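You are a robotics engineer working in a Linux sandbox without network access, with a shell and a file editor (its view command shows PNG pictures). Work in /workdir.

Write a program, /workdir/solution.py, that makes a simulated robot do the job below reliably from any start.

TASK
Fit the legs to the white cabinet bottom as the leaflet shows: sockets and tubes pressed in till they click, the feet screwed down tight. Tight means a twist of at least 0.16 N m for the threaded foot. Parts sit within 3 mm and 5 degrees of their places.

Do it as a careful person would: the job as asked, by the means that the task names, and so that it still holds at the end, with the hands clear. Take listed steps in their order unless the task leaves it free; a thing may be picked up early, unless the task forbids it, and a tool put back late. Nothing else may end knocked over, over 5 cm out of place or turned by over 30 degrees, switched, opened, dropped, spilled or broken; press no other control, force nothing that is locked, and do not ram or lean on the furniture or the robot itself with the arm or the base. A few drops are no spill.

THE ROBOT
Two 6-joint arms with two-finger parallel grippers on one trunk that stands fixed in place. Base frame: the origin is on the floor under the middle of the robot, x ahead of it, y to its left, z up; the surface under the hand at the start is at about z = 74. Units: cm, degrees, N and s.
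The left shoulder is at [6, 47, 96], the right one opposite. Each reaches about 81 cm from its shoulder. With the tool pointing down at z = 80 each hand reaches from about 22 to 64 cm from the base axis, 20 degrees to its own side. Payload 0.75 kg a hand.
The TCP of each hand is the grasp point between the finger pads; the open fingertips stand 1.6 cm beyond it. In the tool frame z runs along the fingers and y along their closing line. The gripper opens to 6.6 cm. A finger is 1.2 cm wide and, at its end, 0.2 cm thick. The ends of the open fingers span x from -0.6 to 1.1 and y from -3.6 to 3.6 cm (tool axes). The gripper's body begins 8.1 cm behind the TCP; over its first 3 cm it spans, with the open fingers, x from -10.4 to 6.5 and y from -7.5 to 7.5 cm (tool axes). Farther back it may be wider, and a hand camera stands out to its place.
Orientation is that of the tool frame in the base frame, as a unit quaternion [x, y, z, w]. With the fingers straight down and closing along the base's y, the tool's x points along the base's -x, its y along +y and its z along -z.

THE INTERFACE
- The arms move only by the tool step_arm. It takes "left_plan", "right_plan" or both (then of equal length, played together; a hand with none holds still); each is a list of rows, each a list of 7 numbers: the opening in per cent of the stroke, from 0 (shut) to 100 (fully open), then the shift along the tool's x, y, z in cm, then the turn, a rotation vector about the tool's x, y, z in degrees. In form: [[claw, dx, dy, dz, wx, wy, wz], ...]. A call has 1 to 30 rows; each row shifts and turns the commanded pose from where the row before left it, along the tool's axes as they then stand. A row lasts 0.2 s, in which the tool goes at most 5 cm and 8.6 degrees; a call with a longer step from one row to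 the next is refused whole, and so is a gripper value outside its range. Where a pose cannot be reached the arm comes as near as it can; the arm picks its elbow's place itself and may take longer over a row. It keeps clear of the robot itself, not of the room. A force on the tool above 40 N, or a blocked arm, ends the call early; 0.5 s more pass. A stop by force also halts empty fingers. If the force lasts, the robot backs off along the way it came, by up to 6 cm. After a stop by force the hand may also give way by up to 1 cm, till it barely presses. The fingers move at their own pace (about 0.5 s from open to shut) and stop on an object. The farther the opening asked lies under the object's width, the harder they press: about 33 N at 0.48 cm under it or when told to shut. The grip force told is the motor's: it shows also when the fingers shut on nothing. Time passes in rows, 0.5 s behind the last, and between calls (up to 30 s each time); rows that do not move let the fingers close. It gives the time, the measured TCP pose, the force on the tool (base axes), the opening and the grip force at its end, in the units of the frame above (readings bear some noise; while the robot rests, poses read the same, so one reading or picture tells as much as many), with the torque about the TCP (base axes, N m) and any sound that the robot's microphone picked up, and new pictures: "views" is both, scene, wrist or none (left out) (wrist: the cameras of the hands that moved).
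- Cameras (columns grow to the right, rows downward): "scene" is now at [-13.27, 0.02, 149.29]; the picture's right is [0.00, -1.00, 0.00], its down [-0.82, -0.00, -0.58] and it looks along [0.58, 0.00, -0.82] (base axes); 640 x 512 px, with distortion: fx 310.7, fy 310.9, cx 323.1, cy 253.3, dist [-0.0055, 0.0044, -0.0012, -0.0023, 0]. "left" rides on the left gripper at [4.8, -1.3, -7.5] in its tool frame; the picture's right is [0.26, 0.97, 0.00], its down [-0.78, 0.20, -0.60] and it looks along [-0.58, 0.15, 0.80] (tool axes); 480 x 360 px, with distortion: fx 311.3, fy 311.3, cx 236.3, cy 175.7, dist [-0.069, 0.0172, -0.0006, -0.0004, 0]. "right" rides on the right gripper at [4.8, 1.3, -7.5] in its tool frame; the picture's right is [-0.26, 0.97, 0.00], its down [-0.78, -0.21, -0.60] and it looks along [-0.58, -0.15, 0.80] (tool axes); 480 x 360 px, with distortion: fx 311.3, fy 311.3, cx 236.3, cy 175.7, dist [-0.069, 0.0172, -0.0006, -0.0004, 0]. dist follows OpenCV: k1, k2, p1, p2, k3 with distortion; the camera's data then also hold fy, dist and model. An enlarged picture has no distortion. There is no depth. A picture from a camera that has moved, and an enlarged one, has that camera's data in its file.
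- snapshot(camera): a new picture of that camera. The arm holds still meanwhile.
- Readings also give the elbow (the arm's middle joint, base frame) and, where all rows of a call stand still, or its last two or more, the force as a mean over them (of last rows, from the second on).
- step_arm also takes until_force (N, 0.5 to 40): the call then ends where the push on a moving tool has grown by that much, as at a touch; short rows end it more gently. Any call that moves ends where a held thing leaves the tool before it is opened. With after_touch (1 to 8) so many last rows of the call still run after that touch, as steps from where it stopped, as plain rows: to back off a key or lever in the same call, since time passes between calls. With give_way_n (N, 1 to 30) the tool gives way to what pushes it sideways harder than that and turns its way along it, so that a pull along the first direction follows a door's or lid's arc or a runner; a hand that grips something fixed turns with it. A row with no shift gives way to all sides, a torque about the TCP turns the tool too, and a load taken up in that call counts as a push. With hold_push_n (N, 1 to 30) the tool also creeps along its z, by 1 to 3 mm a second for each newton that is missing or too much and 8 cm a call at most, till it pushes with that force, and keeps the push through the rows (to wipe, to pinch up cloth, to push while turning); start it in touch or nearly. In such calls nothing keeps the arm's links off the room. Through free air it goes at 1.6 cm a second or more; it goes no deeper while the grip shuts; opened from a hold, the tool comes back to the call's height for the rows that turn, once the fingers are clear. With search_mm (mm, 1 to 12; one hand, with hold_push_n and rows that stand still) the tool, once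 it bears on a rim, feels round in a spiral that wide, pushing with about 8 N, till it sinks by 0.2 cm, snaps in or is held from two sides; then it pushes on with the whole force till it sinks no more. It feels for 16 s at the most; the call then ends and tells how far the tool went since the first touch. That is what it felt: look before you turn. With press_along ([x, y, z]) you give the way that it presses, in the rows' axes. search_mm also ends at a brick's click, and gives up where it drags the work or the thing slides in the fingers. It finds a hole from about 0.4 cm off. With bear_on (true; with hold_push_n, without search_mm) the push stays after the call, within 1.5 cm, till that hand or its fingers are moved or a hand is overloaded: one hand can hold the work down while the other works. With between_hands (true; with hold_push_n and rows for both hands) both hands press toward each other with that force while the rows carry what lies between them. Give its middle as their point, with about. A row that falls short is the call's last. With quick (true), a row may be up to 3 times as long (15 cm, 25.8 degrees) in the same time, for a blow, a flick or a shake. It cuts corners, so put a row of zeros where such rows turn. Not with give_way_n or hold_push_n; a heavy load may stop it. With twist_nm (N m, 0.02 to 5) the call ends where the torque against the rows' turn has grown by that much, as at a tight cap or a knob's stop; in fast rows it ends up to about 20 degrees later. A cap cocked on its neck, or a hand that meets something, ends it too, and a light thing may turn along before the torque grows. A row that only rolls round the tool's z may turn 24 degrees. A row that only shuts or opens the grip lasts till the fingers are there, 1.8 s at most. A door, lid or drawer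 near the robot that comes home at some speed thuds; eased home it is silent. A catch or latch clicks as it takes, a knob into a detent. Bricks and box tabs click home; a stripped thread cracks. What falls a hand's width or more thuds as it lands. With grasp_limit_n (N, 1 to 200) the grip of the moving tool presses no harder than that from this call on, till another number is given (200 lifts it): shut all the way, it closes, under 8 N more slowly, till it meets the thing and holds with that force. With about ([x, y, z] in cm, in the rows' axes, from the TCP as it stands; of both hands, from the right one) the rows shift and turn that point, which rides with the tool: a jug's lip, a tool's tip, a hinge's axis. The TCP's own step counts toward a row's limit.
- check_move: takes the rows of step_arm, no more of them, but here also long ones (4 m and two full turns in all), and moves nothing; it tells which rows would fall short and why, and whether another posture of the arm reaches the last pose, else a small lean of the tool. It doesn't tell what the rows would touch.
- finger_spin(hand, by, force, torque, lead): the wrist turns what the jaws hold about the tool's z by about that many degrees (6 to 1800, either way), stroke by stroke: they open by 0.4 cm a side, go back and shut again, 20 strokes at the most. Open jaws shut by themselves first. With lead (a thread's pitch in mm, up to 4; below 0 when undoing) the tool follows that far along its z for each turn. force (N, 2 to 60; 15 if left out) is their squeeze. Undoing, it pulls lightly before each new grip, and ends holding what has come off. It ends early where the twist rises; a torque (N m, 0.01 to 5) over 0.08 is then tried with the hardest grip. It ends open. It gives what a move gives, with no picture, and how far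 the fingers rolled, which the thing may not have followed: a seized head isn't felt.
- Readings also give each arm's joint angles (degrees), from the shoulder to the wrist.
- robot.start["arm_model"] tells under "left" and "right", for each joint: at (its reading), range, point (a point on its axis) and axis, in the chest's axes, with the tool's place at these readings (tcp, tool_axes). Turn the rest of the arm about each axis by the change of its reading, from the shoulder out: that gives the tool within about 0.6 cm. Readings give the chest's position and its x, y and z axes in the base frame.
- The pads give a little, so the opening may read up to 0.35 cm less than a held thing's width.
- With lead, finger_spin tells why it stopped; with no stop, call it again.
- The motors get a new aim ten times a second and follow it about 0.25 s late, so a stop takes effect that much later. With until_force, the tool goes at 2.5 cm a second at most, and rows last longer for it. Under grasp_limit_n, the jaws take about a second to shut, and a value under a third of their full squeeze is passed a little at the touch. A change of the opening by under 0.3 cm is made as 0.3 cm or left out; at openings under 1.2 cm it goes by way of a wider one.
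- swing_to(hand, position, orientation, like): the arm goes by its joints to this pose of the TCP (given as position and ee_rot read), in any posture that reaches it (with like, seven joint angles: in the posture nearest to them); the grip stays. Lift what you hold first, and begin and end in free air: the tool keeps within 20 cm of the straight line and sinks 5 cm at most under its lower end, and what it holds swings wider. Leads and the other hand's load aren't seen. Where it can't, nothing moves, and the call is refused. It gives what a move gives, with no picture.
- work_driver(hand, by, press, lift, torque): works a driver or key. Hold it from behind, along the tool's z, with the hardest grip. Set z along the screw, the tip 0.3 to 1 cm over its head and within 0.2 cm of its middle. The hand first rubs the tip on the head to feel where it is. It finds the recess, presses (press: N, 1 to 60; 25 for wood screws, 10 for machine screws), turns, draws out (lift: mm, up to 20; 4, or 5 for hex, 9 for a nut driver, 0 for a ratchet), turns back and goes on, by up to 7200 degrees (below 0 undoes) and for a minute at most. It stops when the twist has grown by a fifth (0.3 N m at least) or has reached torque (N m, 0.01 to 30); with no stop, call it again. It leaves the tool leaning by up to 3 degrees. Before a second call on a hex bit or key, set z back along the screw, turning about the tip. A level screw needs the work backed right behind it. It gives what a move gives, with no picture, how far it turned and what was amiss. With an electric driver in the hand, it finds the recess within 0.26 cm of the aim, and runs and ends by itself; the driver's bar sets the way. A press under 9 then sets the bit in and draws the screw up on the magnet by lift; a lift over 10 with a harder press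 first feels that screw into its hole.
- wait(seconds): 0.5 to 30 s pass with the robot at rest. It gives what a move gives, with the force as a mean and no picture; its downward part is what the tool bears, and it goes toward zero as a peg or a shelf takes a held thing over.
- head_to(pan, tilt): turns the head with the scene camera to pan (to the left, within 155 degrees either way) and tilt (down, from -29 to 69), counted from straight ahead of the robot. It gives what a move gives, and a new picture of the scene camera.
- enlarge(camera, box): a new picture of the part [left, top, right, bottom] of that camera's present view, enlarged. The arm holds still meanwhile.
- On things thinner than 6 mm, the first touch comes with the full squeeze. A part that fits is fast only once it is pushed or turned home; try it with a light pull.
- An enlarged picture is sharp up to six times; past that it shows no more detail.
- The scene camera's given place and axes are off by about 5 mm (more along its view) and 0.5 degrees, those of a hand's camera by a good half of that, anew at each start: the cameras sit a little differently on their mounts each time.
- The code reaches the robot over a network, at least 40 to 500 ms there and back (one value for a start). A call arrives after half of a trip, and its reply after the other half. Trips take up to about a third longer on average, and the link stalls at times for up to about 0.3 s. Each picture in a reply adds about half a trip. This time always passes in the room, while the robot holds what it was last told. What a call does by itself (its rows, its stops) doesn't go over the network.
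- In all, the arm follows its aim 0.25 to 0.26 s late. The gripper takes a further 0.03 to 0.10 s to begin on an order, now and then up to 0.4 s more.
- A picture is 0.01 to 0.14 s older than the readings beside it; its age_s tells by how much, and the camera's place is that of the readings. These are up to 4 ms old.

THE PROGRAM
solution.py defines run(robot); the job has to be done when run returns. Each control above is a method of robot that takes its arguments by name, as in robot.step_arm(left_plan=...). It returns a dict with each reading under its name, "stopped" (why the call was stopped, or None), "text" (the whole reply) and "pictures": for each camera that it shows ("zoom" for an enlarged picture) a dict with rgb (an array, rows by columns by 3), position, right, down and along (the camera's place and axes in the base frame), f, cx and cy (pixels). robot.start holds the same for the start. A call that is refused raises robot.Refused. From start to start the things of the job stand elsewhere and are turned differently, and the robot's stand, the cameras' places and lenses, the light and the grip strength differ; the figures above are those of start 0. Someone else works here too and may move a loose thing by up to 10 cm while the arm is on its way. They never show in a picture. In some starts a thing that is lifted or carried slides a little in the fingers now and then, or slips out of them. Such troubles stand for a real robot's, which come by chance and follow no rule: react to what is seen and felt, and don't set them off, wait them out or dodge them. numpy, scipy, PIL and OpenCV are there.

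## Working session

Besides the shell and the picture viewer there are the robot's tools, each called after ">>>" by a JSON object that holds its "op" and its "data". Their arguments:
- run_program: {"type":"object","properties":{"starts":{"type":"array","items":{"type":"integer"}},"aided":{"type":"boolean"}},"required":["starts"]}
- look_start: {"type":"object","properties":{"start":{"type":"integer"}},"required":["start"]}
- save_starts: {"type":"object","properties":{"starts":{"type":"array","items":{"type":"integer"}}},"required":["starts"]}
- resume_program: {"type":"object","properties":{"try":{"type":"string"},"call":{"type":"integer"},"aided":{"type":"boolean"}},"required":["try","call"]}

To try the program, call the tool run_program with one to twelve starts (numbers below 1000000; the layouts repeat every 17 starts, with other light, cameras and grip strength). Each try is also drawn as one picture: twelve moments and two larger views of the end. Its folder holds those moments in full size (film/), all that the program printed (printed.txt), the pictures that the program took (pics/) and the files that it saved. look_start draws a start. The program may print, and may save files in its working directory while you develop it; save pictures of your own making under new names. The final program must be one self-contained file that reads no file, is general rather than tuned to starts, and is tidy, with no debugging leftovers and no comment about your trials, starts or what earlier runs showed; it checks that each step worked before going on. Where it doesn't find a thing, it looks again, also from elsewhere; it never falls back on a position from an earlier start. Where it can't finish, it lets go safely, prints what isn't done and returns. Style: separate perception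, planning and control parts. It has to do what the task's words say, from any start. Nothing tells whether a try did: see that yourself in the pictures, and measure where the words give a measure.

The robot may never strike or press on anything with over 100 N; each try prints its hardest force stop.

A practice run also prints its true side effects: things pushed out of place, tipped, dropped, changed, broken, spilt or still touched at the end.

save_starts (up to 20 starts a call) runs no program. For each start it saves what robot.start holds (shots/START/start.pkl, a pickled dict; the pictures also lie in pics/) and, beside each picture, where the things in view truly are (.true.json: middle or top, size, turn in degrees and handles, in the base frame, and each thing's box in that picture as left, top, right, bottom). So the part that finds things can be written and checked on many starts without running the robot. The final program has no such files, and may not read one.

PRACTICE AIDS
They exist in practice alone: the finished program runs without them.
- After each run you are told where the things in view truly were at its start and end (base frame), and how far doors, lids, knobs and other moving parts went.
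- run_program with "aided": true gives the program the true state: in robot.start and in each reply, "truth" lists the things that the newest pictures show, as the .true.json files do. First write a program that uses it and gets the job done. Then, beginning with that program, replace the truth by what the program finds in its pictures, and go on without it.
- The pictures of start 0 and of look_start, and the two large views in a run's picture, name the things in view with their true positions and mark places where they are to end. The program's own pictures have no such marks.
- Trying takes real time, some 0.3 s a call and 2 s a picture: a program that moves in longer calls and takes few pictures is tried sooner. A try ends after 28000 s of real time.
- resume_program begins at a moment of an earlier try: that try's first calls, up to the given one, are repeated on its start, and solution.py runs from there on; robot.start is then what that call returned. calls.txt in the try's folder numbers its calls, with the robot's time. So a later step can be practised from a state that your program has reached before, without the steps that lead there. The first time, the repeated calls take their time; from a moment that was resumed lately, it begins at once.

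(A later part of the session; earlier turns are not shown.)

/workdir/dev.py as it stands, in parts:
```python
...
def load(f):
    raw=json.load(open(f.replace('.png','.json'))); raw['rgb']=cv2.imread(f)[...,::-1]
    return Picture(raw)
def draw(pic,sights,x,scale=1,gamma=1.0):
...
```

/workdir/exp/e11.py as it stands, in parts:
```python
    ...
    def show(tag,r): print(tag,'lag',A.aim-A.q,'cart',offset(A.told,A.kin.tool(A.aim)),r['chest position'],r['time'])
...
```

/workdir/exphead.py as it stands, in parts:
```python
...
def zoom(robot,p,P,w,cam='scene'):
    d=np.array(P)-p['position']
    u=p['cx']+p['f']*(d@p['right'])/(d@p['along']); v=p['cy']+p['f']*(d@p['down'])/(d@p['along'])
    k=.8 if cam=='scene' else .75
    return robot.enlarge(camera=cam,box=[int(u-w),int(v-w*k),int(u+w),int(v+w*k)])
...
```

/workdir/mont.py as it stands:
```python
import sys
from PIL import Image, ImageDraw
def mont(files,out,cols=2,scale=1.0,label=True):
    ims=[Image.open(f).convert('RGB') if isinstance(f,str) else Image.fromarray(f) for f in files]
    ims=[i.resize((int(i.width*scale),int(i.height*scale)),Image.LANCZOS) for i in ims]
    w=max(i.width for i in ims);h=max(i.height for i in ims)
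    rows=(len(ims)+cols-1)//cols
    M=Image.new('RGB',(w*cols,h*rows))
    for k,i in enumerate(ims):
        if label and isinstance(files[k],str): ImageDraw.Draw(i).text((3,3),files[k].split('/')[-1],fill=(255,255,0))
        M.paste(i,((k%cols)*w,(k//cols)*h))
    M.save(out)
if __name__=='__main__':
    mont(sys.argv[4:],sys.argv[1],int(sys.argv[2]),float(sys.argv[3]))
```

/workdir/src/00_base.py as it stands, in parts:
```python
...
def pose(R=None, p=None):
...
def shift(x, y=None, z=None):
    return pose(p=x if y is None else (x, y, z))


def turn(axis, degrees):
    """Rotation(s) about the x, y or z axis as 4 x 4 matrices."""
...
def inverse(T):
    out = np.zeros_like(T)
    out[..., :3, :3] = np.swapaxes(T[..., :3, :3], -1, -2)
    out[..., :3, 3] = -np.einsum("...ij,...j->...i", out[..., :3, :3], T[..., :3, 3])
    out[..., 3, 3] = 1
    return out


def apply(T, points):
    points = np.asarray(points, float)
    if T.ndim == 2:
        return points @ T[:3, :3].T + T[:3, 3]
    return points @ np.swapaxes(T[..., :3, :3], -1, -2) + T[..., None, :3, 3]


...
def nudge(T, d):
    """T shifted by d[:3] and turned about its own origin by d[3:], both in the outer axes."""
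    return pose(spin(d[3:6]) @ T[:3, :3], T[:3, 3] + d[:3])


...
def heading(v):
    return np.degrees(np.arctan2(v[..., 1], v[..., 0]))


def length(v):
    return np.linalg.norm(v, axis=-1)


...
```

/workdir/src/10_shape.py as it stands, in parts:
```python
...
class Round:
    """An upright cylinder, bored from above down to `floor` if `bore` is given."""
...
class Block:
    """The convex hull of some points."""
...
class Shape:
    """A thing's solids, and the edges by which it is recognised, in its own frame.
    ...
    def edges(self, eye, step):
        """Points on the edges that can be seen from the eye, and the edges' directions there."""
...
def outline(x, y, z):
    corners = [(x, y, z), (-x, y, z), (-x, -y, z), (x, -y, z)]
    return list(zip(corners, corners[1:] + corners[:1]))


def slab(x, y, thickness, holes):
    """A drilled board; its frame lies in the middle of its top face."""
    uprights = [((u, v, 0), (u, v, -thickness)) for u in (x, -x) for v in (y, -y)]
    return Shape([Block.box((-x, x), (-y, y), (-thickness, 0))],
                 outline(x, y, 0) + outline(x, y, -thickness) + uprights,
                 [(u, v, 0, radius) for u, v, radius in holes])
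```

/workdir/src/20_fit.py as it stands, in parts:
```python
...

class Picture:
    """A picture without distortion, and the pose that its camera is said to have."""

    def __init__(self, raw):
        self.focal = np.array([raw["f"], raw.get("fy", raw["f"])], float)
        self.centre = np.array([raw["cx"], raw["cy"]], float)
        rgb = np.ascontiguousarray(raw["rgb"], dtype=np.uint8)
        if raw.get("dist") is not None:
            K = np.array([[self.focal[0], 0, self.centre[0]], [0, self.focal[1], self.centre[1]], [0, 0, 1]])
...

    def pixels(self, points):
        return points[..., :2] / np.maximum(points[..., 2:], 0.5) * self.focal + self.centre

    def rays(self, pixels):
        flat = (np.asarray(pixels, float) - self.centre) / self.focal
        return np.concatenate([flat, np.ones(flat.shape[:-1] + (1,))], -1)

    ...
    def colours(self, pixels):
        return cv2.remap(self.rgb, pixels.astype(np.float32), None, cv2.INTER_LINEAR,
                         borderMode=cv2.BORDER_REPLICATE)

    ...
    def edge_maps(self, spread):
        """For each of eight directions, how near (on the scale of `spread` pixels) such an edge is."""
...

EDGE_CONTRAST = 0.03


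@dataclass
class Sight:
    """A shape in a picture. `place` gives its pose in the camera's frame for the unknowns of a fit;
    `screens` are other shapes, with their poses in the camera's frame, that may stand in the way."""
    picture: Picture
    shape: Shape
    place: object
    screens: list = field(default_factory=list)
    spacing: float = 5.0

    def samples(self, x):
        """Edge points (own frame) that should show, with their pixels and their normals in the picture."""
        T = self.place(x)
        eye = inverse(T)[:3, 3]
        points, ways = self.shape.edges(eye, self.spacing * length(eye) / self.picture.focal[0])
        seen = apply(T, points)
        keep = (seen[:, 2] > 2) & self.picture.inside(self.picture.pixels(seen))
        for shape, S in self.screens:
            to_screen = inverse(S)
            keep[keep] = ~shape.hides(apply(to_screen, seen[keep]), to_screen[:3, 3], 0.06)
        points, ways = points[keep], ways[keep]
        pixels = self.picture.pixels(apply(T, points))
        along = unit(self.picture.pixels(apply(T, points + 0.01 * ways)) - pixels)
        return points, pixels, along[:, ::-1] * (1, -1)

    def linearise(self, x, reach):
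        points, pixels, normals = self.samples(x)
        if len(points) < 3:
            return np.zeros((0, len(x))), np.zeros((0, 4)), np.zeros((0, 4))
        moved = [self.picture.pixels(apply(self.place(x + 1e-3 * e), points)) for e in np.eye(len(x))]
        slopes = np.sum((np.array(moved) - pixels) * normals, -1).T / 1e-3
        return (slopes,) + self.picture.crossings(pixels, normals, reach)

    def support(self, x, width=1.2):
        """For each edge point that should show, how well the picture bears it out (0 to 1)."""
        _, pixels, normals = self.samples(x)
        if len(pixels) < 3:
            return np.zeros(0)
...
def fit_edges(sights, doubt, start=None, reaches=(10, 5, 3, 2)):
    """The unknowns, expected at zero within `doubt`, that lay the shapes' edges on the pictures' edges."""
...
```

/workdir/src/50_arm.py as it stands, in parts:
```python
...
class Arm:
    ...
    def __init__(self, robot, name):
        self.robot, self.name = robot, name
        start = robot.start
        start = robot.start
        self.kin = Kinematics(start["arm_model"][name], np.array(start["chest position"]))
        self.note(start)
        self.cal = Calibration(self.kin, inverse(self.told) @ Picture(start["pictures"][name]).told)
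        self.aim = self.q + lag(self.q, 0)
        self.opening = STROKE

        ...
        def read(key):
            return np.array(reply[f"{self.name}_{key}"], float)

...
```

```bash
cd /workdir && cat cal1.py dims2.py && cat exp/e16.py && ls runs && ls runs/016_start17 runs/016_start17/pics && cat exp/e13.py exp/e14.py
```

```text
from dev import *
PANEL=slab(14,12,1.8,[(x,y,.49) for x in (-11.6,-6.4,6.4,11.6) for y in (-7.8,7.8)])
SB=slab(10,13,2.7,[(x,y,.5) for x in (-7.7,-2.5,2.5,7.7) for y in (-9,-.5)]+[(x,8.5,1.75) for x in (-4.5,4.5)])
FB=slab(10,13,2.7,[(x,y,1.4) for x in (-5.1,5.1) for y in (-9,-.5)]+[(x,8.5,1.75) for x in (-4.5,4.5)])
out={}
for run in sys.argv[1:]:
    L=pics_of(run); tr={t['name']:t for t in L[0][2]['truth']}
    names=('drilled cabinet bottom','socket board','foot board')
    Ts=[shift(*tr[n]['centre'][:2],tr[n]['foot_top_z'][1])@turn('z',tr[n]['yaw']) for n in names]
    Z=[load(r['pictures']['zoom']['file']) for n,k,r in L if n=='enlarge']
    def place(i,z): return lambda x: inverse(nudge(z.told,x[:6]))@nudge(Ts[i],np.r_[x[6+3*i:8+3*i],0,0,0,x[8+3*i]])
    S=[Sight(z,sh,place(i,z)) for i,(z,sh) in enumerate(zip(Z,(PANEL,SB,FB)))]
    f=fit_edges(S,[.5]*6+[.02,.02,.05]+[.1,.1,.5]*2,reaches=(30,20,10,5,3,2)); print(run,f.x,f.score)
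    mont([draw(z,[s],f.x) for z,s in zip(Z,S)],'v/a.png',2)
    Ts=[nudge(Ts[i],np.r_[f.x[6+3*i:8+3*i],0,0,0,f.x[8+3*i]]) for i in range(3)]
    ims=[];rows=[]
    for n,k,r in L[1:]:
        for h in ('left','right'):
            if h in r.get('pictures',{}):
                p=load(r['pictures'][h]['file'])
                S=[Sight(p,sh,(lambda x,T=T:inverse(nudge(p.told,x))@T),spacing=4) for sh,T in zip((PANEL,SB,FB),Ts)]
                best=None
                k=np.argmin([length((inverse(p.told)@T)[:2,3]) for T in Ts])
                for roll in (-4,0,4):
                    x=np.r_[0,0,0,p.told[:3,2]*roll]
                    d,m=S[k].slide(x,40,6)
                    x[3:]+=p.told[:3,:3]@np.degrees([d[1],-d[0],0])/p.focal[0]*.9
                    f=fit_edges(S,[1,1,1,4,4,4],x,reaches=(16,10,5,3,2))
                    if best is None or f.score>best.score: best=f
                f=best
                rows.append(dict(h=h,r=r,told=p.told,true=nudge(p.told,f.x),x=f.x,info=f.information,score=f.score))
                ims.append(draw(p,S,f.x))
    out[run]=(L[0][2],rows)
    mont(ims[::5],'v/b.png',4,.7)
pickle.dump(out,open('cal1.pkl','wb'))
for r in rows[::2]: print(r['h'],q6(r['r'],r['h']),r['x'],round(r['score'],2))
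from dev import *
V=pickle.load(open('V.pkl','rb'))
def socket(d):
    H,ro,ri,t,c,rib,ribx=d
    lines=outline(3.5-c,2.3-c,t)+[((-3.5+c,y,t-c),(3.5-c,y,t-c)) for y in(-2.3,2.3)]+[((x,-2.3+c,t-c),(x,2.3-c,t-c)) for x in(-3.5,3.5)]
    lines+=[((-3.5+c,y,c),(3.5-c,y,c)) for y in(-2.3,2.3)]+[((x,-2.3+c,c),(x,2.3-c,c)) for x in(-3.5,3.5)]
    lines+=[((s*ro,y,rib),(s*ribx,y,t)) for s in(1,-1) for y in (-.1,.1)]
    return Shape([Block.box((-3.5+c,3.5-c),(-2.3+c,2.3-c),(0,t)),Block.box((-3.5,3.5),(-2.3,2.3),(min(c,t-c)-.001,max(c,t-c))),Round(ro,t,H,ri,t)]+[Round(.45,-1.2,0,at=(x,0)) for x in(-2.6,2.6)],lines,[(0,0,H,ro),(0,0,H,ri),(0,0,t,ro),(0,0,t,ri)],[(0,0,ro,t,H)]+[(x,0,.45,-1.1,0) for x in(-2.6,2.6)])
def tube(d):
    ro,ri,rc,c0,c1,re,ch=d
    return Shape([Round(ro,ch,8,ri,.4),Round(re,0,ch),Round(rc,c0,c1)],[],[(0,0,8,ro),(0,0,8,ri),(0,0,c0,rc),(0,0,c1,rc),(0,0,0,re),(0,0,ch,ro)],[(0,0,ro,ch,c0),(0,0,ro,c1,8)])
def foot(d):
    H,r,rt,ch,rs=d
    return Shape([Round(r,0,H-ch),Round(rt,0,H),Round(rs,-1.6,0)],[],[(0,0,H,rt),(0,0,H-ch,r),(0,0,0,r),(0,0,-1.6,rs)],[(0,0,r,0,H-ch),(0,0,rs,-1.6,0)])
p=load('runs/003_start0/pics/010_zoom.png');V.append((p,nudge(p.told,np.array([-0.38,-0.45,0,0.23,0.32,0]))))
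p=load('runs/003_start0/pics/011_zoom.png');V.append((p,nudge(p.told,np.array([-0.38,-0.45,0,0.23,0.32,0]))))
S0=shift(50.5,25.9,76.7)@turn('z',-90)
S1=shift(49.6,17.8,75.8)@turn('z',26)@turn('x',31)@shift(0,0,-.75);S1b=shift(49.6,17.8,75.8)@turn('z',26)@turn('x',-31)@shift(0,0,-.75)
S2=[shift(50.4,44.4,76.6)@turn('z',-75)@turn('y',a)@shift(0,0,-.75) for a in(15,-15)]
jobs=[(socket,[2.7,2.1,1.87,.4,.1,1.5,3.3],[((0,1,8),[S0]),((2,8),[S1,S1b]),((4,8),S2)]),
(tube,[1.72,1.42,1.9,2.5,2.75,1.55,.2],[((3,8),[shift(59.5,26.5,74.9)]),((5,9),[shift(52,-16,75.8)@turn('z',3)@turn('y',92)@shift(0,0,-4)]),((6,10),[shift(59.4,-24.8,74.9)])]),
(foot,[1.45,2.4,2.28,.12,1.2],[((7,10),[shift(46.9,-42.9,75.6)]),((10,),[shift(41.9,-24.8,76.7)])])]
ims=[]
for make,d,items in jobs:
    d=np.array(d,float); st=[None]*len(items)
    def mk(sh,vs,T): return [Sight(V[v][0],sh,(lambda x,v=v,k=k:inverse(nudge(V[v][1],np.r_[x[6+3*k:9+3*k],0,0,0]))@nudge(T,x)),spacing=4) for k,v in enumerate(vs)]
    for it in range(4):
        for i,(vs,Ts) in enumerate(items):
            db=[.2]*3+[2]*3+[.08]*3*len(vs)
            if st[i] is None: st[i]=max(((fit_edges(mk(make(d),vs,T),db,reaches=(16,10,5,3,2)),T) for T in Ts),key=lambda a:a[0].score)
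            else: st[i]=(fit_edges(mk(make(d),vs,st[i][1]),db,st[i][0].x,reaches=(4,2)),st[i][1])
        for k in range(len(d)):
            def sc(v):
                e=d.copy();e[k]=v;sh=make(e)
                return np.concatenate([s.support(f.x) for (vs,_),(f,T) in zip(items,st) for s in mk(sh,vs,T)]).mean()
            c=d[k]+np.array([-.12,-.08,-.04,-.02,0,.02,.04,.08,.12])/(1+it*.5); c=c[c>.03]; d[k]=c[np.argmax([sc(v) for v in c])]
        print(make.__name__,d.round(3),[round(f.score,2) for f,T in st])
    for (vs,_),(f,T) in zip(items,st):
        print(f.x); s=mk(make(d),vs,T)[0]; ims.append(draw(s.picture,[s],f.x,1,.6)[:360,:480])
mont(ims,'v/a.png',3)
def go(robot):
    for h in ('left','right'):
        A=Arm(robot,h); r=A.follow([[-25,-16,110,0,86,0]],pace=1.3); print(A.q,r['stopped'])
    r=robot.head_to(pan=0,tilt=48); p=Picture(r['pictures']['scene'])
    u,v=p.pixels(apply(inverse(p.told),[46,0,77]))
    for k in (-1,0,1): robot.enlarge(camera='scene',box=[int(u)-80+156*k,int(v)-64,int(u)+80+156*k,int(v)+64])
002_start1
003_start0
004_start15
004_start3
004_start6
005_start0
006_start0
007_start0
007_start14
007_start17
008_start0
008_start14
008_start17
009_start0
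010_start0
011_start0
012_start0
013_start0
014_start0
015_start0
016_start17
016_start18
016_start19
016_start20
016_start21
016_start22
016_start23
016_start24
016_start25
016_start26
016_start27
016_start28
017_start29
017_start30
017_start31
017_start32
017_start33
runs/016_start17:
calls.txt
film
film.png
log.pkl
pics
printed.txt
solution.py

runs/016_start17/pics:
000_left.json
000_left.png
000_right.json
000_right.png
000_scene.json
000_scene.png
004_scene.json
004_scene.png
005_zoom.json
005_zoom.png
006_zoom.json
006_zoom.png
007_zoom.json
007_zoom.png
def go(robot):
    A=Arm(robot,'left'); A.cal.x=np.array(CAL0['left']); B=Arm(robot,'right'); B.cal.x=np.array(CAL0['right'])
    G=down((50.5,25.9,76.7+2.5),-90); A.swing(A.cal.joints(shift(0,0,10)@G))
    H=inverse(pick(A,G,5.8))@shift(50.5,25.9,76.7)@turn('z',-90)
    site=shift(43.2,9,75.8)@turn('z',-90); P=site@inverse(H)
    hover(A,P,1.6); tell('in',A,A.line(shift(0,0,.3)@P,pace=.3),P); press(A,site[:3,3],P)
    r=leave(A,5.8); near(r,'leg socket',A.tool[:3,3])
    c=min([t for t in r['truth'] if t['name']=='leg socket'],key=lambda t:length(np.array(t['centre'])-site[:3,3]))['centre']
    A.line(shift(0,0,8)@A.tool)
    G=down((59.5,26.5,82),-20); A.line(shift(0,0,9)@G); H=inverse(pick(A,G,5.2,8))@shift(59.5,26.5,74.9)@turn('z',-20)
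    site=shift(c[0],c[1],75.8+.5)@turn('z',-45); P=site@inverse(H)
    r=hover(A,P,2.7,'both'); near(r,'leg tube',A.tool[:3,3])
    for z in (2,1.5,1,.5,0,-.3): tell('in',A,A.line(shift(0,0,z)@P,pace=.3),P)
    press(A,site[:3,3],P)
    r=leave(A,5.2); near(r,'leg tube',A.tool[:3,3]); near(r,'leg socket',A.tool[:3,3])
    A.line(down((45,25,98),-30))
    G=down((41.9,-24.8,76.7+1.8),0); B.swing(B.cal.joints(shift(0,0,10)@G)); H=inverse(pick(B,G,6.6,8,'wrist'))@shift(41.9,-24.8,76.7)
    P=shift(33,-2,75.6)@turn('z',45)@inverse(H); hover(B,P,1); tell('put',B,B.line(P,pace=.3),P); r=leave(B,6.6); near(r,'threaded foot',B.tool[:3,3])
    f=min([t for t in r['truth'] if t['name']=='threaded foot'],key=lambda t:length(np.array(t['centre'])-P[:3,3]))['centre']
    B.line(down((35,-30,100),20))
    G=down((f[0],f[1],75.6+1.8),-45); A.line(down((33,15,98),-45)); A.line(shift(0,0,18)@G); H=inverse(pick(A,G,6.6,16,'wrist'))@shift(f[0],f[1],75.6)@turn('z',-45)
    site=shift(c[0],c[1],75.8+8.5)@turn('z',-45); P=site@inverse(H)
    r=hover(A,P,2.2,'both'); near(r,'threaded foot',A.tool[:3,3])
    print('calls',len(robot.log)-1,'H',H.round(3).tolist(),'c',c,'aim',A.aim.round(3).tolist())
    for z in (1.7,1.4,1.1,.8,.5): r=A.line(shift(0,0,z)@P,pace=.3); tell('in',A,r,P)
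    r=A.send([A.aim],views='both'); near(r,'threaded foot',A.tool[:3,3])
    print('calls',len(robot.log)-1)
    for i in range(3):
        r=A.note(robot.finger_spin(hand='left',by=180,force=20,torque=.2,lead=3)); tell('spin',A,r,P); print(A.q)
        r=robot.snapshot(camera='left'); near(r,'threaded foot',A.tool[:3,3])
def go(robot):
    A=Arm(robot,'left'); A.cal.x=np.array(CAL0['left'])
    A.aim=np.array([44.211, 41.32, 60.926, 1.543, 79.699, -2.316]) if False else A.q+np.array([-0.19,0.22,0.48,0.08,-1.06,-0.33])
    A.opening=0
    A.send([A.q+lag(A.q,np.array([0,1,0,0,0,0]))]*2)
    A.grip(6.6)
    c=np.array([43.2,9.0]); z=85.5+1.55
    def at(yaw,z): return down((c[0],c[1],z),yaw)
    def arc(a,b,z,**kw):
        return A.follow([A.cal.joints(at(y,z)) for y in np.linspace(a,b,int(abs(a-b)/5)+2)],**kw)
    arc(-45,100,z)
    for i in range(8):
        tell('grip',A,A.grip(0),at(100,z))
        for a in range(100,-180,-70):
            r=arc(a,a-70,z,twist_nm=.3); print('  ',a-70,offset(at(a-70,z),A.tool),'tq',A.torque,'F',A.force,r['stopped'],r.get('heard'))
            if r['stopped']: break
        print(r['text'] if r['stopped'] else '')
        near(robot.snapshot(camera='left'),'threaded foot',A.tool[:3,3])
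        if r['stopped']: break
        A.grip(6.6); z-=.25; arc(-180,100,z)
    print('calls',len(robot.log)-1)
    for k in range(6):
        r=A.note(robot.step_arm(left_plan=[[0,0,0,0,0,0,1.0]]+[[0,0,0,0,0,0,0]]*2)); print(k,A.q,A.torque,r.get('heard'))
    near(robot.snapshot(camera='left'),'threaded foot',A.tool[:3,3])
    A.resync(); leave(A,6.6)
```

```bash
cd /workdir && python3 - <<'EOF'
import glob,cv2,numpy as np
rows=[]
for n in (17,18,19,20):
    d=glob.glob(f'runs/01[67]_start{n}')[0]
    fs=sorted(glob.glob(d+'/pics/*zoom.png'))
    ims=[cv2.imread(f) for f in fs]
    print(fs,[i.shape for i in ims])
    rows.append(np.hstack(ims))
cv2.imwrite('v/a.png',np.vstack(rows[:3]))
EOF
```

```text
['runs/016_start17/pics/005_zoom.png', 'runs/016_start17/pics/006_zoom.png', 'runs/016_start17/pics/007_zoom.png'] [(512, 640, 3), (512, 640, 3), (512, 640, 3)]
['runs/016_start18/pics/005_zoom.png', 'runs/016_start18/pics/006_zoom.png', 'runs/016_start18/pics/007_zoom.png'] [(512, 640, 3), (512, 640, 3), (512, 640, 3)]
['runs/016_start19/pics/005_zoom.png', 'runs/016_start19/pics/006_zoom.png', 'runs/016_start19/pics/007_zoom.png'] [(512, 640, 3), (512, 640, 3), (512, 640, 3)]
['runs/016_start20/pics/005_zoom.png', 'runs/016_start20/pics/006_zoom.png', 'runs/016_start20/pics/007_zoom.png'] [(512, 640, 3), (512, 640, 3), (512, 640, 3)]
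```

View /workdir/v/a.png

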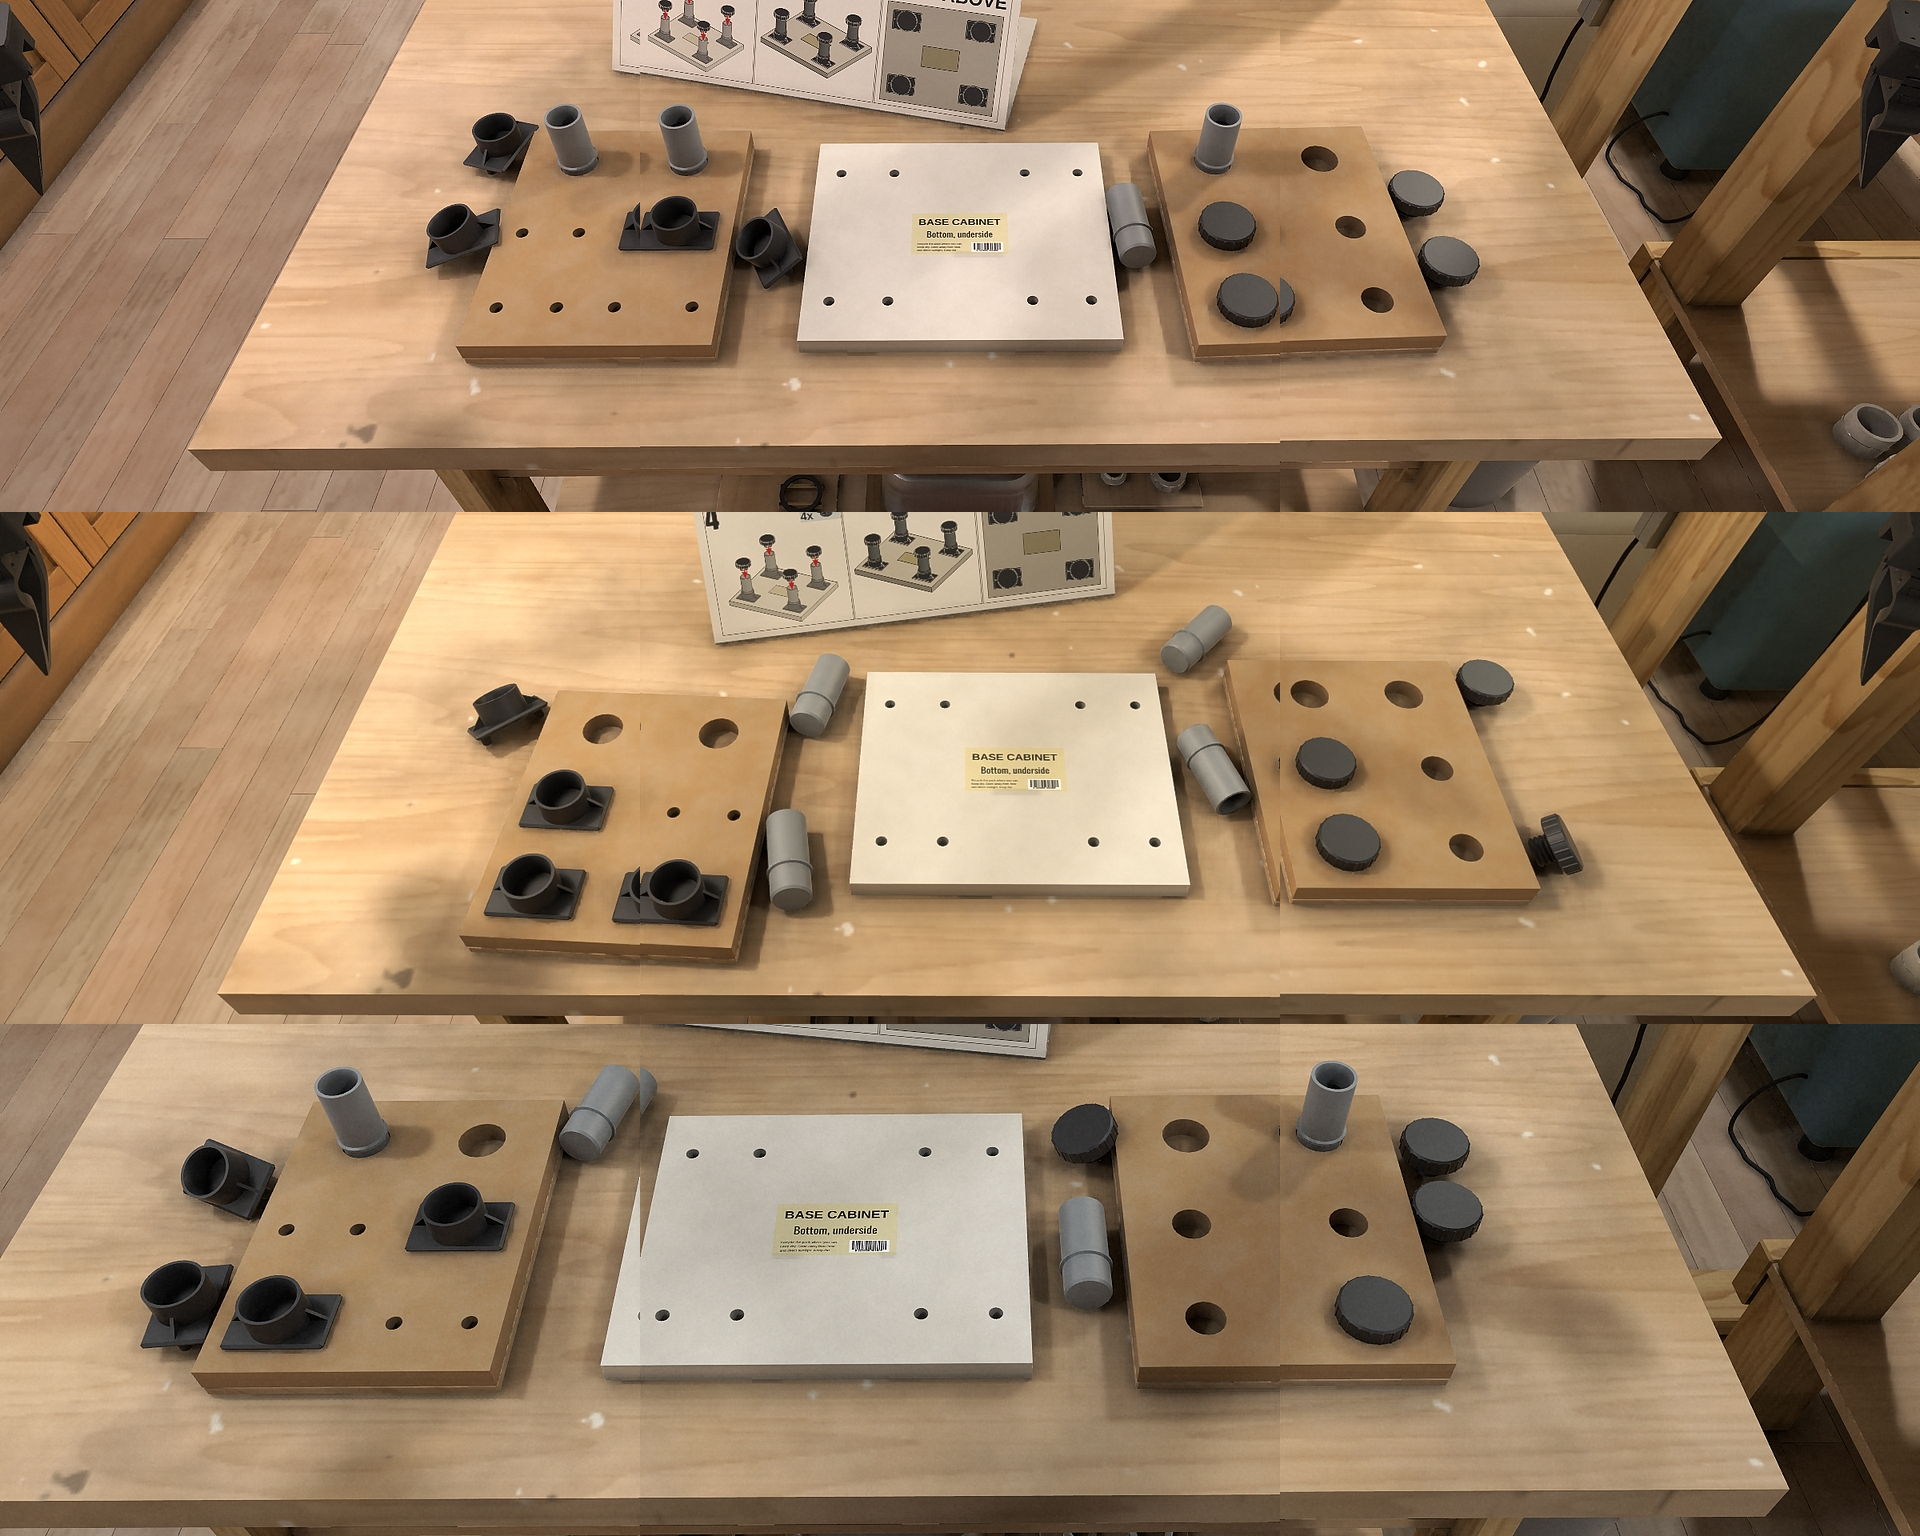

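```bash
cd /workdir && for d in runs/016_start* runs/008_start* runs/014_start0 runs/013_start0; do echo $d $(stat -c %y $d/pics/000_scene.png | cut -c12-19) $(stat -c %y $d/log.pkl | cut -c12-19) $(tail -1 $d/printed.txt) $(tail -1 $d/calls.txt | cut -c1-60); done; cat runs/016_start17/pics/00[456]_*.json | tr -d ' \n' | cut -c1-1500
```

```text
runs/016_start17 00:00:00 16:07:49 real 10.874650478363037 6 9.0 s enlarge
runs/016_start18 00:00:00 16:07:49 real 11.981751918792725 6 10.0 s enlarge
runs/016_start19 00:00:00 16:07:30 real 10.021985054016113 6 8.2 s enlarge
runs/016_start20 00:00:00 16:07:48 real 9.515712261199951 6 8.3 s enlarge
runs/016_start21 00:00:00 16:07:32 real 10.493489027023315 6 8.8 s enlarge
runs/016_start22 00:00:00 16:07:51 real 11.005186796188354 6 9.4 s enlarge
runs/016_start23 00:00:00 16:07:30 real 8.142813682556152 6 7.6 s enlarge
runs/016_start24 00:00:00 16:08:04 real 7.488040924072266 6 6.3 s enlarge
runs/016_start25 00:00:00 16:08:06 real 10.374972105026245 6 8.9 s enlarge
runs/016_start26 00:00:00 16:07:31 real 10.368012428283691 6 8.6 s enlarge
runs/016_start27 00:00:00 16:08:05 real 9.525807619094849 6 8.5 s enlarge
runs/016_start28 00:00:00 16:08:10 real 11.535086870193481 6 9.0 s enlarge
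runs/008_start0 00:00:00 15:15:31 230.27244472503662 128 229.6 s swing_to
runs/008_start14 00:00:00 15:15:52 252.0885455608368 128 257.9 s swing_to
runs/008_start17 00:00:00 15:15:38 237.95839166641235 128 239.0 s swing_to
runs/014_start0 15:53:57 real 182.3889501094818 118 220.1 s step_arm
runs/013_start0 00:00:00 15:41:52 real 291.0516748428345 76 245.3 s snapshot
{"position":[-12.58,-0.01,150.22],"right":[-0.0013,-1.0,0.0],"down":[-0.7431,0.001,-0.6692],"along":[0.6692,-0.0009,-0.7431],"f":264.3,"cx":323.1,"cy":253.3,"fy":264.6,"dist":[-0.0055,0.0044,-0.0012,-0.0023,0],"model":"radial","age_s":0.029}{"position":[-12.58,-0.01,150.22],"right":[-0.0014,-1.0,0.0],"down":[-0.743,0.001,-0.6692],"along":[0.6692,-0.0009,-0.743],"f":1058.8,"cx":946.8,"cy":196.6,"age_s":0.033}{"position":[-12.58,-0.01,150.22],"right":[-0.0014,-1.0,0.0],"down":[-0.743,0.001,-0.6693],"along":[0.6693,-0.0009,-0.743],"f":1055.6,"cx":323.3,"cy":196.9,"age_s":0.027}stat: cannot statx 'runs/014_start0/pics/000_scene.png': No such file or directory
```

```bash
cd /workdir && python3 - <<'EOF'
from dev import *
L=pickle.load(open('runs/016_start18/log.pkl','rb'))
for t in L[-4][2]['truth']: print(t)
print(L[-4][2].keys())
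EOF
```

```text
{'name': 'drilled cabinet bottom', 'centre': [46.0, -5.0, 74.9], 'size': [28.0, 24.0, 1.8], 'yaw': -90.0, 'tilt': 0, 'foot_top_z': [74.0, 75.8]}
{'name': 'leg socket', 'centre': [40.8, 32.0, 77.4], 'size': [7.0, 4.6, 3.9], 'yaw': -93.0, 'tilt': 0, 'foot_top_z': [75.5, 79.4]}
{'name': 'leg socket', 'centre': [52.5, 40.9, 75.8], 'size': [7.0, 4.6, 3.9], 'yaw': 130.0, 'tilt': 31, 'foot_top_z': [73.0, 78.7]}
{'name': 'leg socket', 'centre': [32.4, 32.5, 77.4], 'size': [7.0, 4.6, 3.9], 'yaw': -93.0, 'tilt': 0, 'foot_top_z': [75.5, 79.4]}
{'name': 'leg socket', 'centre': [31.8, 22.3, 77.4], 'size': [7.0, 4.6, 3.9], 'yaw': -93.0, 'tilt': 0, 'foot_top_z': [75.5, 79.4]}
{'name': 'leg tube', 'centre': [54.9, 13.3, 75.8], 'size': [3.8, 3.8, 8.0], 'yaw': -13.0, 'tilt': 92, 'foot_top_z': [73.8, 77.9]}
{'name': 'leg tube', 'centre': [62.8, -23.7, 75.8], 'size': [3.8, 3.8, 8.0], 'yaw': 48.0, 'tilt': 92, 'foot_top_z': [73.3, 78.3]}
{'name': 'leg tube', 'centre': [36.4, 14.2, 75.8], 'size': [3.8, 3.8, 8.0], 'yaw': -72.0, 'tilt': 92, 'foot_top_z': [73.3, 78.3]}
{'name': 'leg tube', 'centre': [46.3, -22.8, 75.8], 'size': [3.8, 3.8, 8.0], 'yaw': 116.0, 'tilt': 92, 'foot_top_z': [73.3, 78.3]}
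{'name': 'threaded foot', 'centre': [45.5, -30.9, 76.6], 'size': [4.9, 4.9, 3.0], 'yaw': -90.0, 'tilt': 0, 'foot_top_z': [75.1, 78.2]}
{'name': 'threaded foot', 'centre': [56.5, -49.0, 75.5], 'size': [4.9, 4.9, 3.0], 'yaw': -88.0, 'tilt': 0, 'foot_top_z': [74.0, 77.1]}
{'name': 'threaded foot', 'centre': [37.0, -30.9, 76.6], 'size': [4.9, 4.9, 3.0], 'yaw': -90.0, 'tilt': 0, 'foot_top_z': [75.1, 78.2]}
{'name': 'threaded foot', 'centre': [37.7, -48.9, 75.8], 'size': [4.9, 4.9, 3.0], 'yaw': -9.0, 'tilt': 51, 'foot_top_z': [72.6, 79.0]}
{'name': 'foot board', 'centre': [46.0, -36.0, 75.3], 'size': [20.0, 26.0, 2.7], 'yaw': -90.0, 'tilt': 0, 'foot_top_z': [74.0, 76.7]}
{'name': 'socket board', 'centre': [41.1, 26.9, 75.3], 'size': [20.0, 26.0, 2.7], 'yaw': -93.0, 'tilt': 0, 'foot_top_z': [74.0, 76.7]}
dict_keys(['stopped', 'text', 'time', 'left_position', 'left_ee_rot', 'left_force', 'left_wrist_torque', 'left_finger_gap', 'left_finger_force', 'left_joint angles', 'left_elbow', 'right_position', 'right_ee_rot', 'right_force', 'right_wrist_torque', 'right_finger_gap', 'right_finger_force', 'right_joint angles', 'right_elbow', 'chest position', 'chest axes', 'head pan, tilt', 'truth', 'pictures'])
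```

```bash
cd /workdir && mkdir -p old && cp -r src old/src0 && python3 - <<'EOF'
import re
s=open('src/20_fit.py').read()
old=s[s.index('class Picture:'):s.index('    def pixels(self, points):')]
new='''EDGE_CONTRAST = 0.03


class Picture:
    """A picture without distortion, and the pose of its camera."""

    def __init__(self, rgb, focal, centre, camera):
        self.rgb = rgb.astype(np.float32)
        self.focal, self.centre, self.camera = np.array(focal, float), np.array(centre, float), camera
        self.size = np.array(rgb.shape[1::-1])
        self._edge_maps = {}

    @classmethod
    def of(cls, raw):
        focal, centre = (raw["f"], raw.get("fy", raw["f"])), (raw["cx"], raw["cy"])
        rgb = np.ascontiguousarray(raw["rgb"], dtype=np.uint8)
        if raw.get("dist") is not None:
            K = np.array([[focal[0], 0, centre[0]], [0, focal[1], centre[1]], [0, 0, 1.0]])
            maps = cv2.initUndistortRectifyMap(K, np.array(raw["dist"], float), None, K, rgb.shape[1::-1], cv2.CV_32F)
            rgb = cv2.remap(rgb, *maps, cv2.INTER_CUBIC, borderMode=cv2.BORDER_REPLICATE)
        axes = np.array([raw["right"], raw["down"], raw["along"]], float).T
        return cls(rgb, focal, centre, pose(Rotation.from_matrix(axes).as_matrix(), raw["position"]))

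    @property
    def eye(self):
        return self.camera[:3, 3]

    def project(self, points):
        """The pixels of points in the room."""
        return self.pixels(apply(inverse(self.camera), points))

    def ground(self, pixels, z):
        """The points at height z that these pixels show."""
        ways = self.rays(pixels) @ self.camera[:3, :3].T
        return self.eye + ways * (z - self.eye[2]) / ways[..., 2:]

    def silhouette(self, things):
        mask = np.zeros(self.rgb.shape[:2], np.uint8)
        for thing in things:
            for solid in thing.shape.solids:
                hull = cv2.convexHull(np.round(8 * self.project(apply(thing.pose, solid.corners()))).astype(np.int32))
                cv2.fillConvexPoly(mask, hull, 1, shift=3)
        return mask.astype(bool)

'''
s=s.replace(old,new).replace("\n\nEDGE_CONTRAST = 0.03\n\n\n@dataclass\nclass Sight","\n\n@dataclass\nclass Sight")
open('src/20_fit.py','w').write(s)
s=open('src/50_arm.py').read()
s=s.replace('''        start = robot.start
        start = robot.start
''','''        start = robot.start
''').replace('Picture(start["pictures"][name]).told','Picture.of(start["pictures"][name]).camera')
open('src/50_arm.py','w').write(s)
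s=open('dev.py').read().replace('return Picture(raw)','return Picture.of(raw)')
open('dev.py','w').write(s)
EOF
cat > src/15_things.py <<'EOF'
# ======================================================================================
# The things of the job (cm)
# ======================================================================================

TABLE = 74.0
PANEL_THICKNESS, BOARD_THICKNESS = 1.8, 2.7
SITES = [(x, y) for x in (-9.0, 9.0) for y in (-7.8, 7.8)]
PEG_SPREAD = 2.6

PANEL = slab(14, 12, PANEL_THICKNESS, [(x + s * PEG_SPREAD, y, 0.49) for x, y in SITES for s in (-1, 1)])
BOARD = slab(10, 13, BOARD_THICKNESS, [])


def socket_shape():
    lines = outline(3.32, 2.12, 0.5)
    lines += [((-3.32, y, z), (3.32, y, z)) for y in (-2.3, 2.3) for z in (0.18, 0.32)]
    lines += [((x, -2.12, z), (x, 2.12, z)) for x in (-3.5, 3.5) for z in (0.18, 0.32)]
    lines += [((s * 2.1, y, 1.5), (s * 3.32, y, 0.5)) for s in (-1, 1) for y in (-0.1, 0.1)]
    plate = Block([(s * x, t * y, z) for s in (-1, 1) for t in (-1, 1)
                   for x, y, z in ((3.32, 2.12, 0), (3.5, 2.3, 0.18), (3.5, 2.3, 0.32), (3.32, 2.12, 0.5))])
    ribs = [Block([(s * x, y, z) for y in (-0.1, 0.1) for x, z in ((2.0, 0.5), (2.0, 1.55), (3.32, 0.5))])
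            for s in (-1, 1)]
    pegs = [Round(0.45, -1.2, 0, at=(s * PEG_SPREAD, 0)) for s in (-1, 1)]
    return Shape([Round(2.1, 0.5, 2.7, 1.87, 0.5), plate] + ribs + pegs, lines,
                 [(0, 0, 2.7, 2.1), (0, 0, 2.7, 1.87), (0, 0, 0.5, 2.1)],
                 [(0, 0, 2.1, 0.5, 2.7)] + [(s * PEG_SPREAD, 0, 0.45, -1.1, 0) for s in (-1, 1)])


def tube_shape():
    return Shape([Round(1.71, 0.2, 8, 1.45, 0.4), Round(1.46, 0, 0.2), Round(1.9, 2.5, 2.71)], [],
                 [(0, 0, z, r) for z, r in ((8, 1.71), (8, 1.45), (2.71, 1.9), (2.5, 1.9), (0.2, 1.71), (0, 1.46))],
                 [(0, 0, 1.71, 0.2, 2.5), (0, 0, 1.71, 2.71, 8)])


def foot_shape():
    return Shape([Round(2.42, 0, 1.33), Round(2.3, 0, 1.45), Round(1.2, -1.6, 0)], [],
                 [(0, 0, z, r) for z, r in ((1.45, 2.3), (1.33, 2.42), (0, 2.42), (-1.6, 1.2))],
                 [(0, 0, 2.42, 0, 1.33), (0, 0, 1.2, -1.6, 0)])


@dataclass(eq=False)
class Kind:
    """A kind of part. Its z is its axis, pointing up when it is fitted; its first solid is where it is held."""
    name: str
    shape: Shape
    tones: tuple        # its least and greatest brightness, as against the panel's
    rests: list         # the ways it can lie, as turns about its x and its y
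    holds: tuple        # heights on its axis at which it can be pinched
    seat: float         # its height over the panel when fitted
    sunk: float         # how deep its origin stands in its hole in a board
    entry: float        # its height over its seat as it begins to go in
    play: float         # its height over its seat when it lies in its place but is not yet fast
    round: bool = True

    @property
    def width(self):
        return 2 * self.shape.solids[0].radius

    @property
    def middle(self):
        return (self.shape.corners.min(0) + self.shape.corners.max(0)) / 2


SOCKET = Kind("socket", socket_shape(), (0.0, 0.25),
              [(0, 0), (0, 15), (15, 0), (31, 0), (60, 0), (94, 0), (150, 0), (180, 0), (0, 70), (0, 118)],
              (1.8, 2.5), seat=0.0, sunk=0.0, entry=1.2, play=0.2, round=False)
TUBE = Kind("tube", tube_shape(), (0.22, 0.85), [(0, 0), (70, 0), (88, 0), (110, 0), (180, 0)],
            (6.3, 7.2), seat=0.5, sunk=1.8, entry=2.2, play=0.1)
FOOT = Kind("foot", foot_shape(), (0.0, 0.45), [(0, 0), (22, 0), (51, 0), (90, 0), (150, 0), (180, 0)],
            (0.85, 1.25), seat=8.5, sunk=0.0, entry=1.6, play=1.2)
KINDS = (SOCKET, TUBE, FOOT)


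@dataclass(eq=False)
class Thing:
    shape: Shape
    pose: np.ndarray
    kind: Kind = None

    @property
    def middle(self):
        return apply(self.pose, self.kind.middle) if self.kind else self.pose[:3, 3]

    @property
    def corners(self):
        return apply(self.pose, self.shape.corners)

    def distance(self, points):
        return self.shape.distance(apply(inverse(self.pose), points))


def part(kind, T):
    return Thing(kind.shape, T, kind)
EOF
cat > src/35_scene.py <<'EOF'
# ======================================================================================
# Perception: the table from above
# ======================================================================================

FIELD = np.array([[15.0, -70.0], [78.0, 70.0]])     # the part of the table top that is looked at
PIXELS_A_CM = 10.0


def overhead(tiles):
    """Joins pictures that were taken from one place into one that looks straight down from there."""
    eye = tiles[0].eye
    camera = pose(np.array([[0, -1, 0], [-1, 0, 0], [0, 0, -1.0]]), eye)
    focal, centre = [PIXELS_A_CM * (eye[2] - TABLE)] * 2, PIXELS_A_CM * (FIELD[1] - eye[:2])[::-1]
    rows, columns = (PIXELS_A_CM * (FIELD[1] - FIELD[0])).astype(int)
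    view = Picture(np.zeros((rows, columns, 3)), focal, centre, camera)
    points = view.ground(np.stack(np.meshgrid(np.arange(columns), np.arange(rows)), -1), TABLE)
    depth = np.full((rows, columns), -np.inf)
    for tile in tiles:
        pixels = tile.project(points)
        inside = np.minimum(pixels, tile.size - pixels).min(-1)
        better = inside > depth
        view.rgb[better], depth[better] = tile.colours(pixels)[better], inside[better]
    return view


def sight_of(picture, thing, move, screens=(), spacing=5.0):
    """The thing in the picture; move(x) is the nudge of the thing for the unknowns x."""
    to_camera = inverse(picture.camera)
    return Sight(picture, thing.shape, lambda x: to_camera @ nudge(thing.pose, move(x)),
                 [(s.shape, to_camera @ s.pose) for s in screens], spacing)


def level(x):
    """The nudge of a thing that slides on the table by x, y and a turn."""
    return np.array([x[0], x[1], 0, 0, 0, x[2]])


def slab_guesses(view, shape, top, count=6):
    """Poses at which the top face of a slab matches the edges in the overhead picture best."""
    step = 4
    maps = view.edge_maps(8)[:, ::step, ::step]
    points, ways = shape.edges(np.array([0, 0, 1000.0]), 1.0)
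    points, ways = points[points[:, 2] == 0], ways[points[:, 2] == 0]
    scale = view.focal[0] / (view.eye[2] - top) / step
    pad = int(scale * length(points).max()) + 1
    rows, columns = maps.shape[1:]
    maps = np.pad(maps, ((0, 0), (pad, pad), (pad, pad)))
    best, best_yaw = np.zeros((rows, columns), np.float32), np.zeros((rows, columns))
    for yaw in range(0, 180, 3):
        R = view.camera[:3, :3].T @ turn("z", yaw)[:3, :3]
        at = np.round(scale * points @ R[:2].T).astype(int) + pad
        kinds = np.round((heading(ways @ R.T) + 90) / 22.5).astype(int) % 8
        match = sum(maps[k, v:v + rows, u:u + columns] for k, (u, v) in zip(kinds, at))
        best_yaw[match > best] = yaw
        best = np.maximum(best, match)
    guesses = []
    for _ in range(count):
        v, u = np.unravel_index(np.argmax(best), best.shape)
        guesses.append(shift(view.ground((step * u, step * v), top)) @ turn("z", best_yaw[v, u]))
        cv2.circle(best, (int(u), int(v)), int(2 * scale), 0, -1)
    return guesses


def fit_slab(picture, thing, screens=(), reaches=(10, 5, 3, 2)):
    fit = fit_edges([sight_of(picture, thing, level, screens)], [1.5, 1.5, 5], reaches=reaches)
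    return Thing(thing.shape, nudge(thing.pose, level(fit.x))), fit.score
EOF
cat > t.py <<'EOF'
from dev import *
for n in range(17,34):
    d=glob.glob(f'runs/01[67]_start{n}')[0]
    t0=time.time(); V=overhead([load(f) for f in sorted(glob.glob(d+'/pics/*zoom.png'))]); t1=time.time()
    tr={t['name']:t for t in pickle.load(open(d+'/log.pkl','rb'))[-4][2]['truth']}
    for sh,top,names in ((PANEL,75.8,['drilled cabinet bottom']),(BOARD,76.7,['socket board','foot board'])):
        R=sorted((fit_slab(V,Thing(sh,T)) for T in slab_guesses(V,sh,top)),key=lambda a:-a[1])
        print(n,' '.join(f"{s:.2f}:{min(length(t.pose[:2,3]-tr[k]['centre'][:2]) for k in names):.1f}" for t,s in R),end=' | ')
    print(round(t1-t0,1),round(time.time()-t1,1))
    if n==18: cv2.imwrite('v/a.png',V.rgb[...,::-1])
EOF
python3 t.py
```

```text
17 0.56:0.8 0.37:5.0 0.35:28.1 0.33:5.6 0.30:18.3 0.26:17.7 | Traceback (most recent call last):
  File "/workdir/t.py", line 8, in <module>
    print(n,' '.join(f"{s:.2f}:{min(length(t.pose[:2,3]-tr[k]['centre'][:2]) for k in names):.1f}" for t,s in R),end=' | ')
            ~~~~~~~~^^^^^^^^^^^^^^^^^^^^^^^^^^^^^^^^^^^^^^^^^^^^^^^^^^^^^^^^^^^^^^^^^^^^^^^^^^^^^^^^^^^^^^^^^^^^
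  File "/workdir/t.py", line 8, in <genexpr>
    print(n,' '.join(f"{s:.2f}:{min(length(t.pose[:2,3]-tr[k]['centre'][:2]) for k in names):.1f}" for t,s in R),end=' | ')
                                ~~~^^^^^^^^^^^^^^^^^^^^^^^^^^^^^^^^^^^^^^^^^^^^^^^^^^^^^^^^^
  File "/workdir/t.py", line 8, in <genexpr>
    print(n,' '.join(f"{s:.2f}:{min(length(t.pose[:2,3]-tr[k]['centre'][:2]) for k in names):.1f}" for t,s in R),end=' | ')
                                                        ~~^^^
KeyError: 'socket board'
```

```bash
cd /workdir && ls src && python3 - <<'EOF'
from dev import *
for n in range(17,34):
    d=glob.glob(f'runs/01[67]_start{n}')[0]
    L=pickle.load(open(d+'/log.pkl','rb'))
    print(n,[(len(r.get('truth',[]))) for _,_,r in L], sorted({t['name'] for _,_,r in L for t in r.get('truth',[])}))
EOF
```

```text
00_base.py
10_shape.py
15_things.py
20_fit.py
30_calib.py
35_scene.py
50_arm.py
17 [15, 15, 13, 13, 13, 13, 13] ['drilled cabinet bottom', 'foot board', 'leg socket', 'leg tube', 'socket board', 'threaded foot']
18 [16, 15, 15, 15, 15, 15, 15] ['drilled cabinet bottom', 'foot board', 'leaflet', 'leg socket', 'leg tube', 'socket board', 'threaded foot']
19 [15, 15, 14, 14, 14, 14, 14] ['drilled cabinet bottom', 'foot board', 'leg socket', 'leg tube', 'socket board', 'threaded foot']
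20 [15, 15, 14, 14, 14, 14, 14] ['drilled cabinet bottom', 'foot board', 'leg socket', 'leg tube', 'socket board', 'threaded foot']
21 [15, 15, 15, 15, 15, 15, 15] ['drilled cabinet bottom', 'foot board', 'leg socket', 'leg tube', 'socket board', 'threaded foot']
22 [15, 14, 13, 13, 13, 13, 13] ['drilled cabinet bottom', 'foot board', 'leg socket', 'leg tube', 'socket board', 'threaded foot']
23 [14, 14, 14, 14, 14, 14, 14] ['drilled cabinet bottom', 'foot board', 'leg socket', 'leg tube', 'threaded foot']
24 [15, 14, 14, 14, 14, 14, 14] ['drilled cabinet bottom', 'foot board', 'leg socket', 'leg tube', 'socket board', 'threaded foot']
25 [15, 15, 15, 15, 15, 15, 15] ['drilled cabinet bottom', 'foot board', 'leg socket', 'leg tube', 'socket board', 'threaded foot']
26 [15, 14, 14, 14, 14, 14, 14] ['drilled cabinet bottom', 'foot board', 'leg socket', 'leg tube', 'socket board', 'threaded foot']
27 [15, 15, 14, 14, 14, 14, 14] ['drilled cabinet bottom', 'foot board', 'leg socket', 'leg tube', 'socket board', 'threaded foot']
28 [15, 15, 15, 15, 15, 15, 15] ['drilled cabinet bottom', 'foot board', 'leg socket', 'leg tube', 'socket board', 'threaded foot']
29 [15, 14, 14, 14, 14, 14, 14] ['drilled cabinet bottom', 'foot board', 'leg socket', 'leg tube', 'socket board', 'threaded foot']
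30 [15, 15, 14, 14, 14, 14, 14] ['drilled cabinet bottom', 'foot board', 'leg socket', 'leg tube', 'socket board', 'threaded foot']
31 [15, 14, 14, 14, 14, 14, 14] ['drilled cabinet bottom', 'foot board', 'leg socket', 'leg tube', 'socket board', 'threaded foot']
32 [15, 14, 14, 14, 14, 14, 14] ['drilled cabinet bottom', 'foot board', 'leg socket', 'leg tube', 'socket board', 'threaded foot']
33 [15, 15, 14, 14, 14, 14, 14] ['drilled cabinet bottom', 'foot board', 'leg socket', 'leg tube', 'socket board', 'threaded foot']
```

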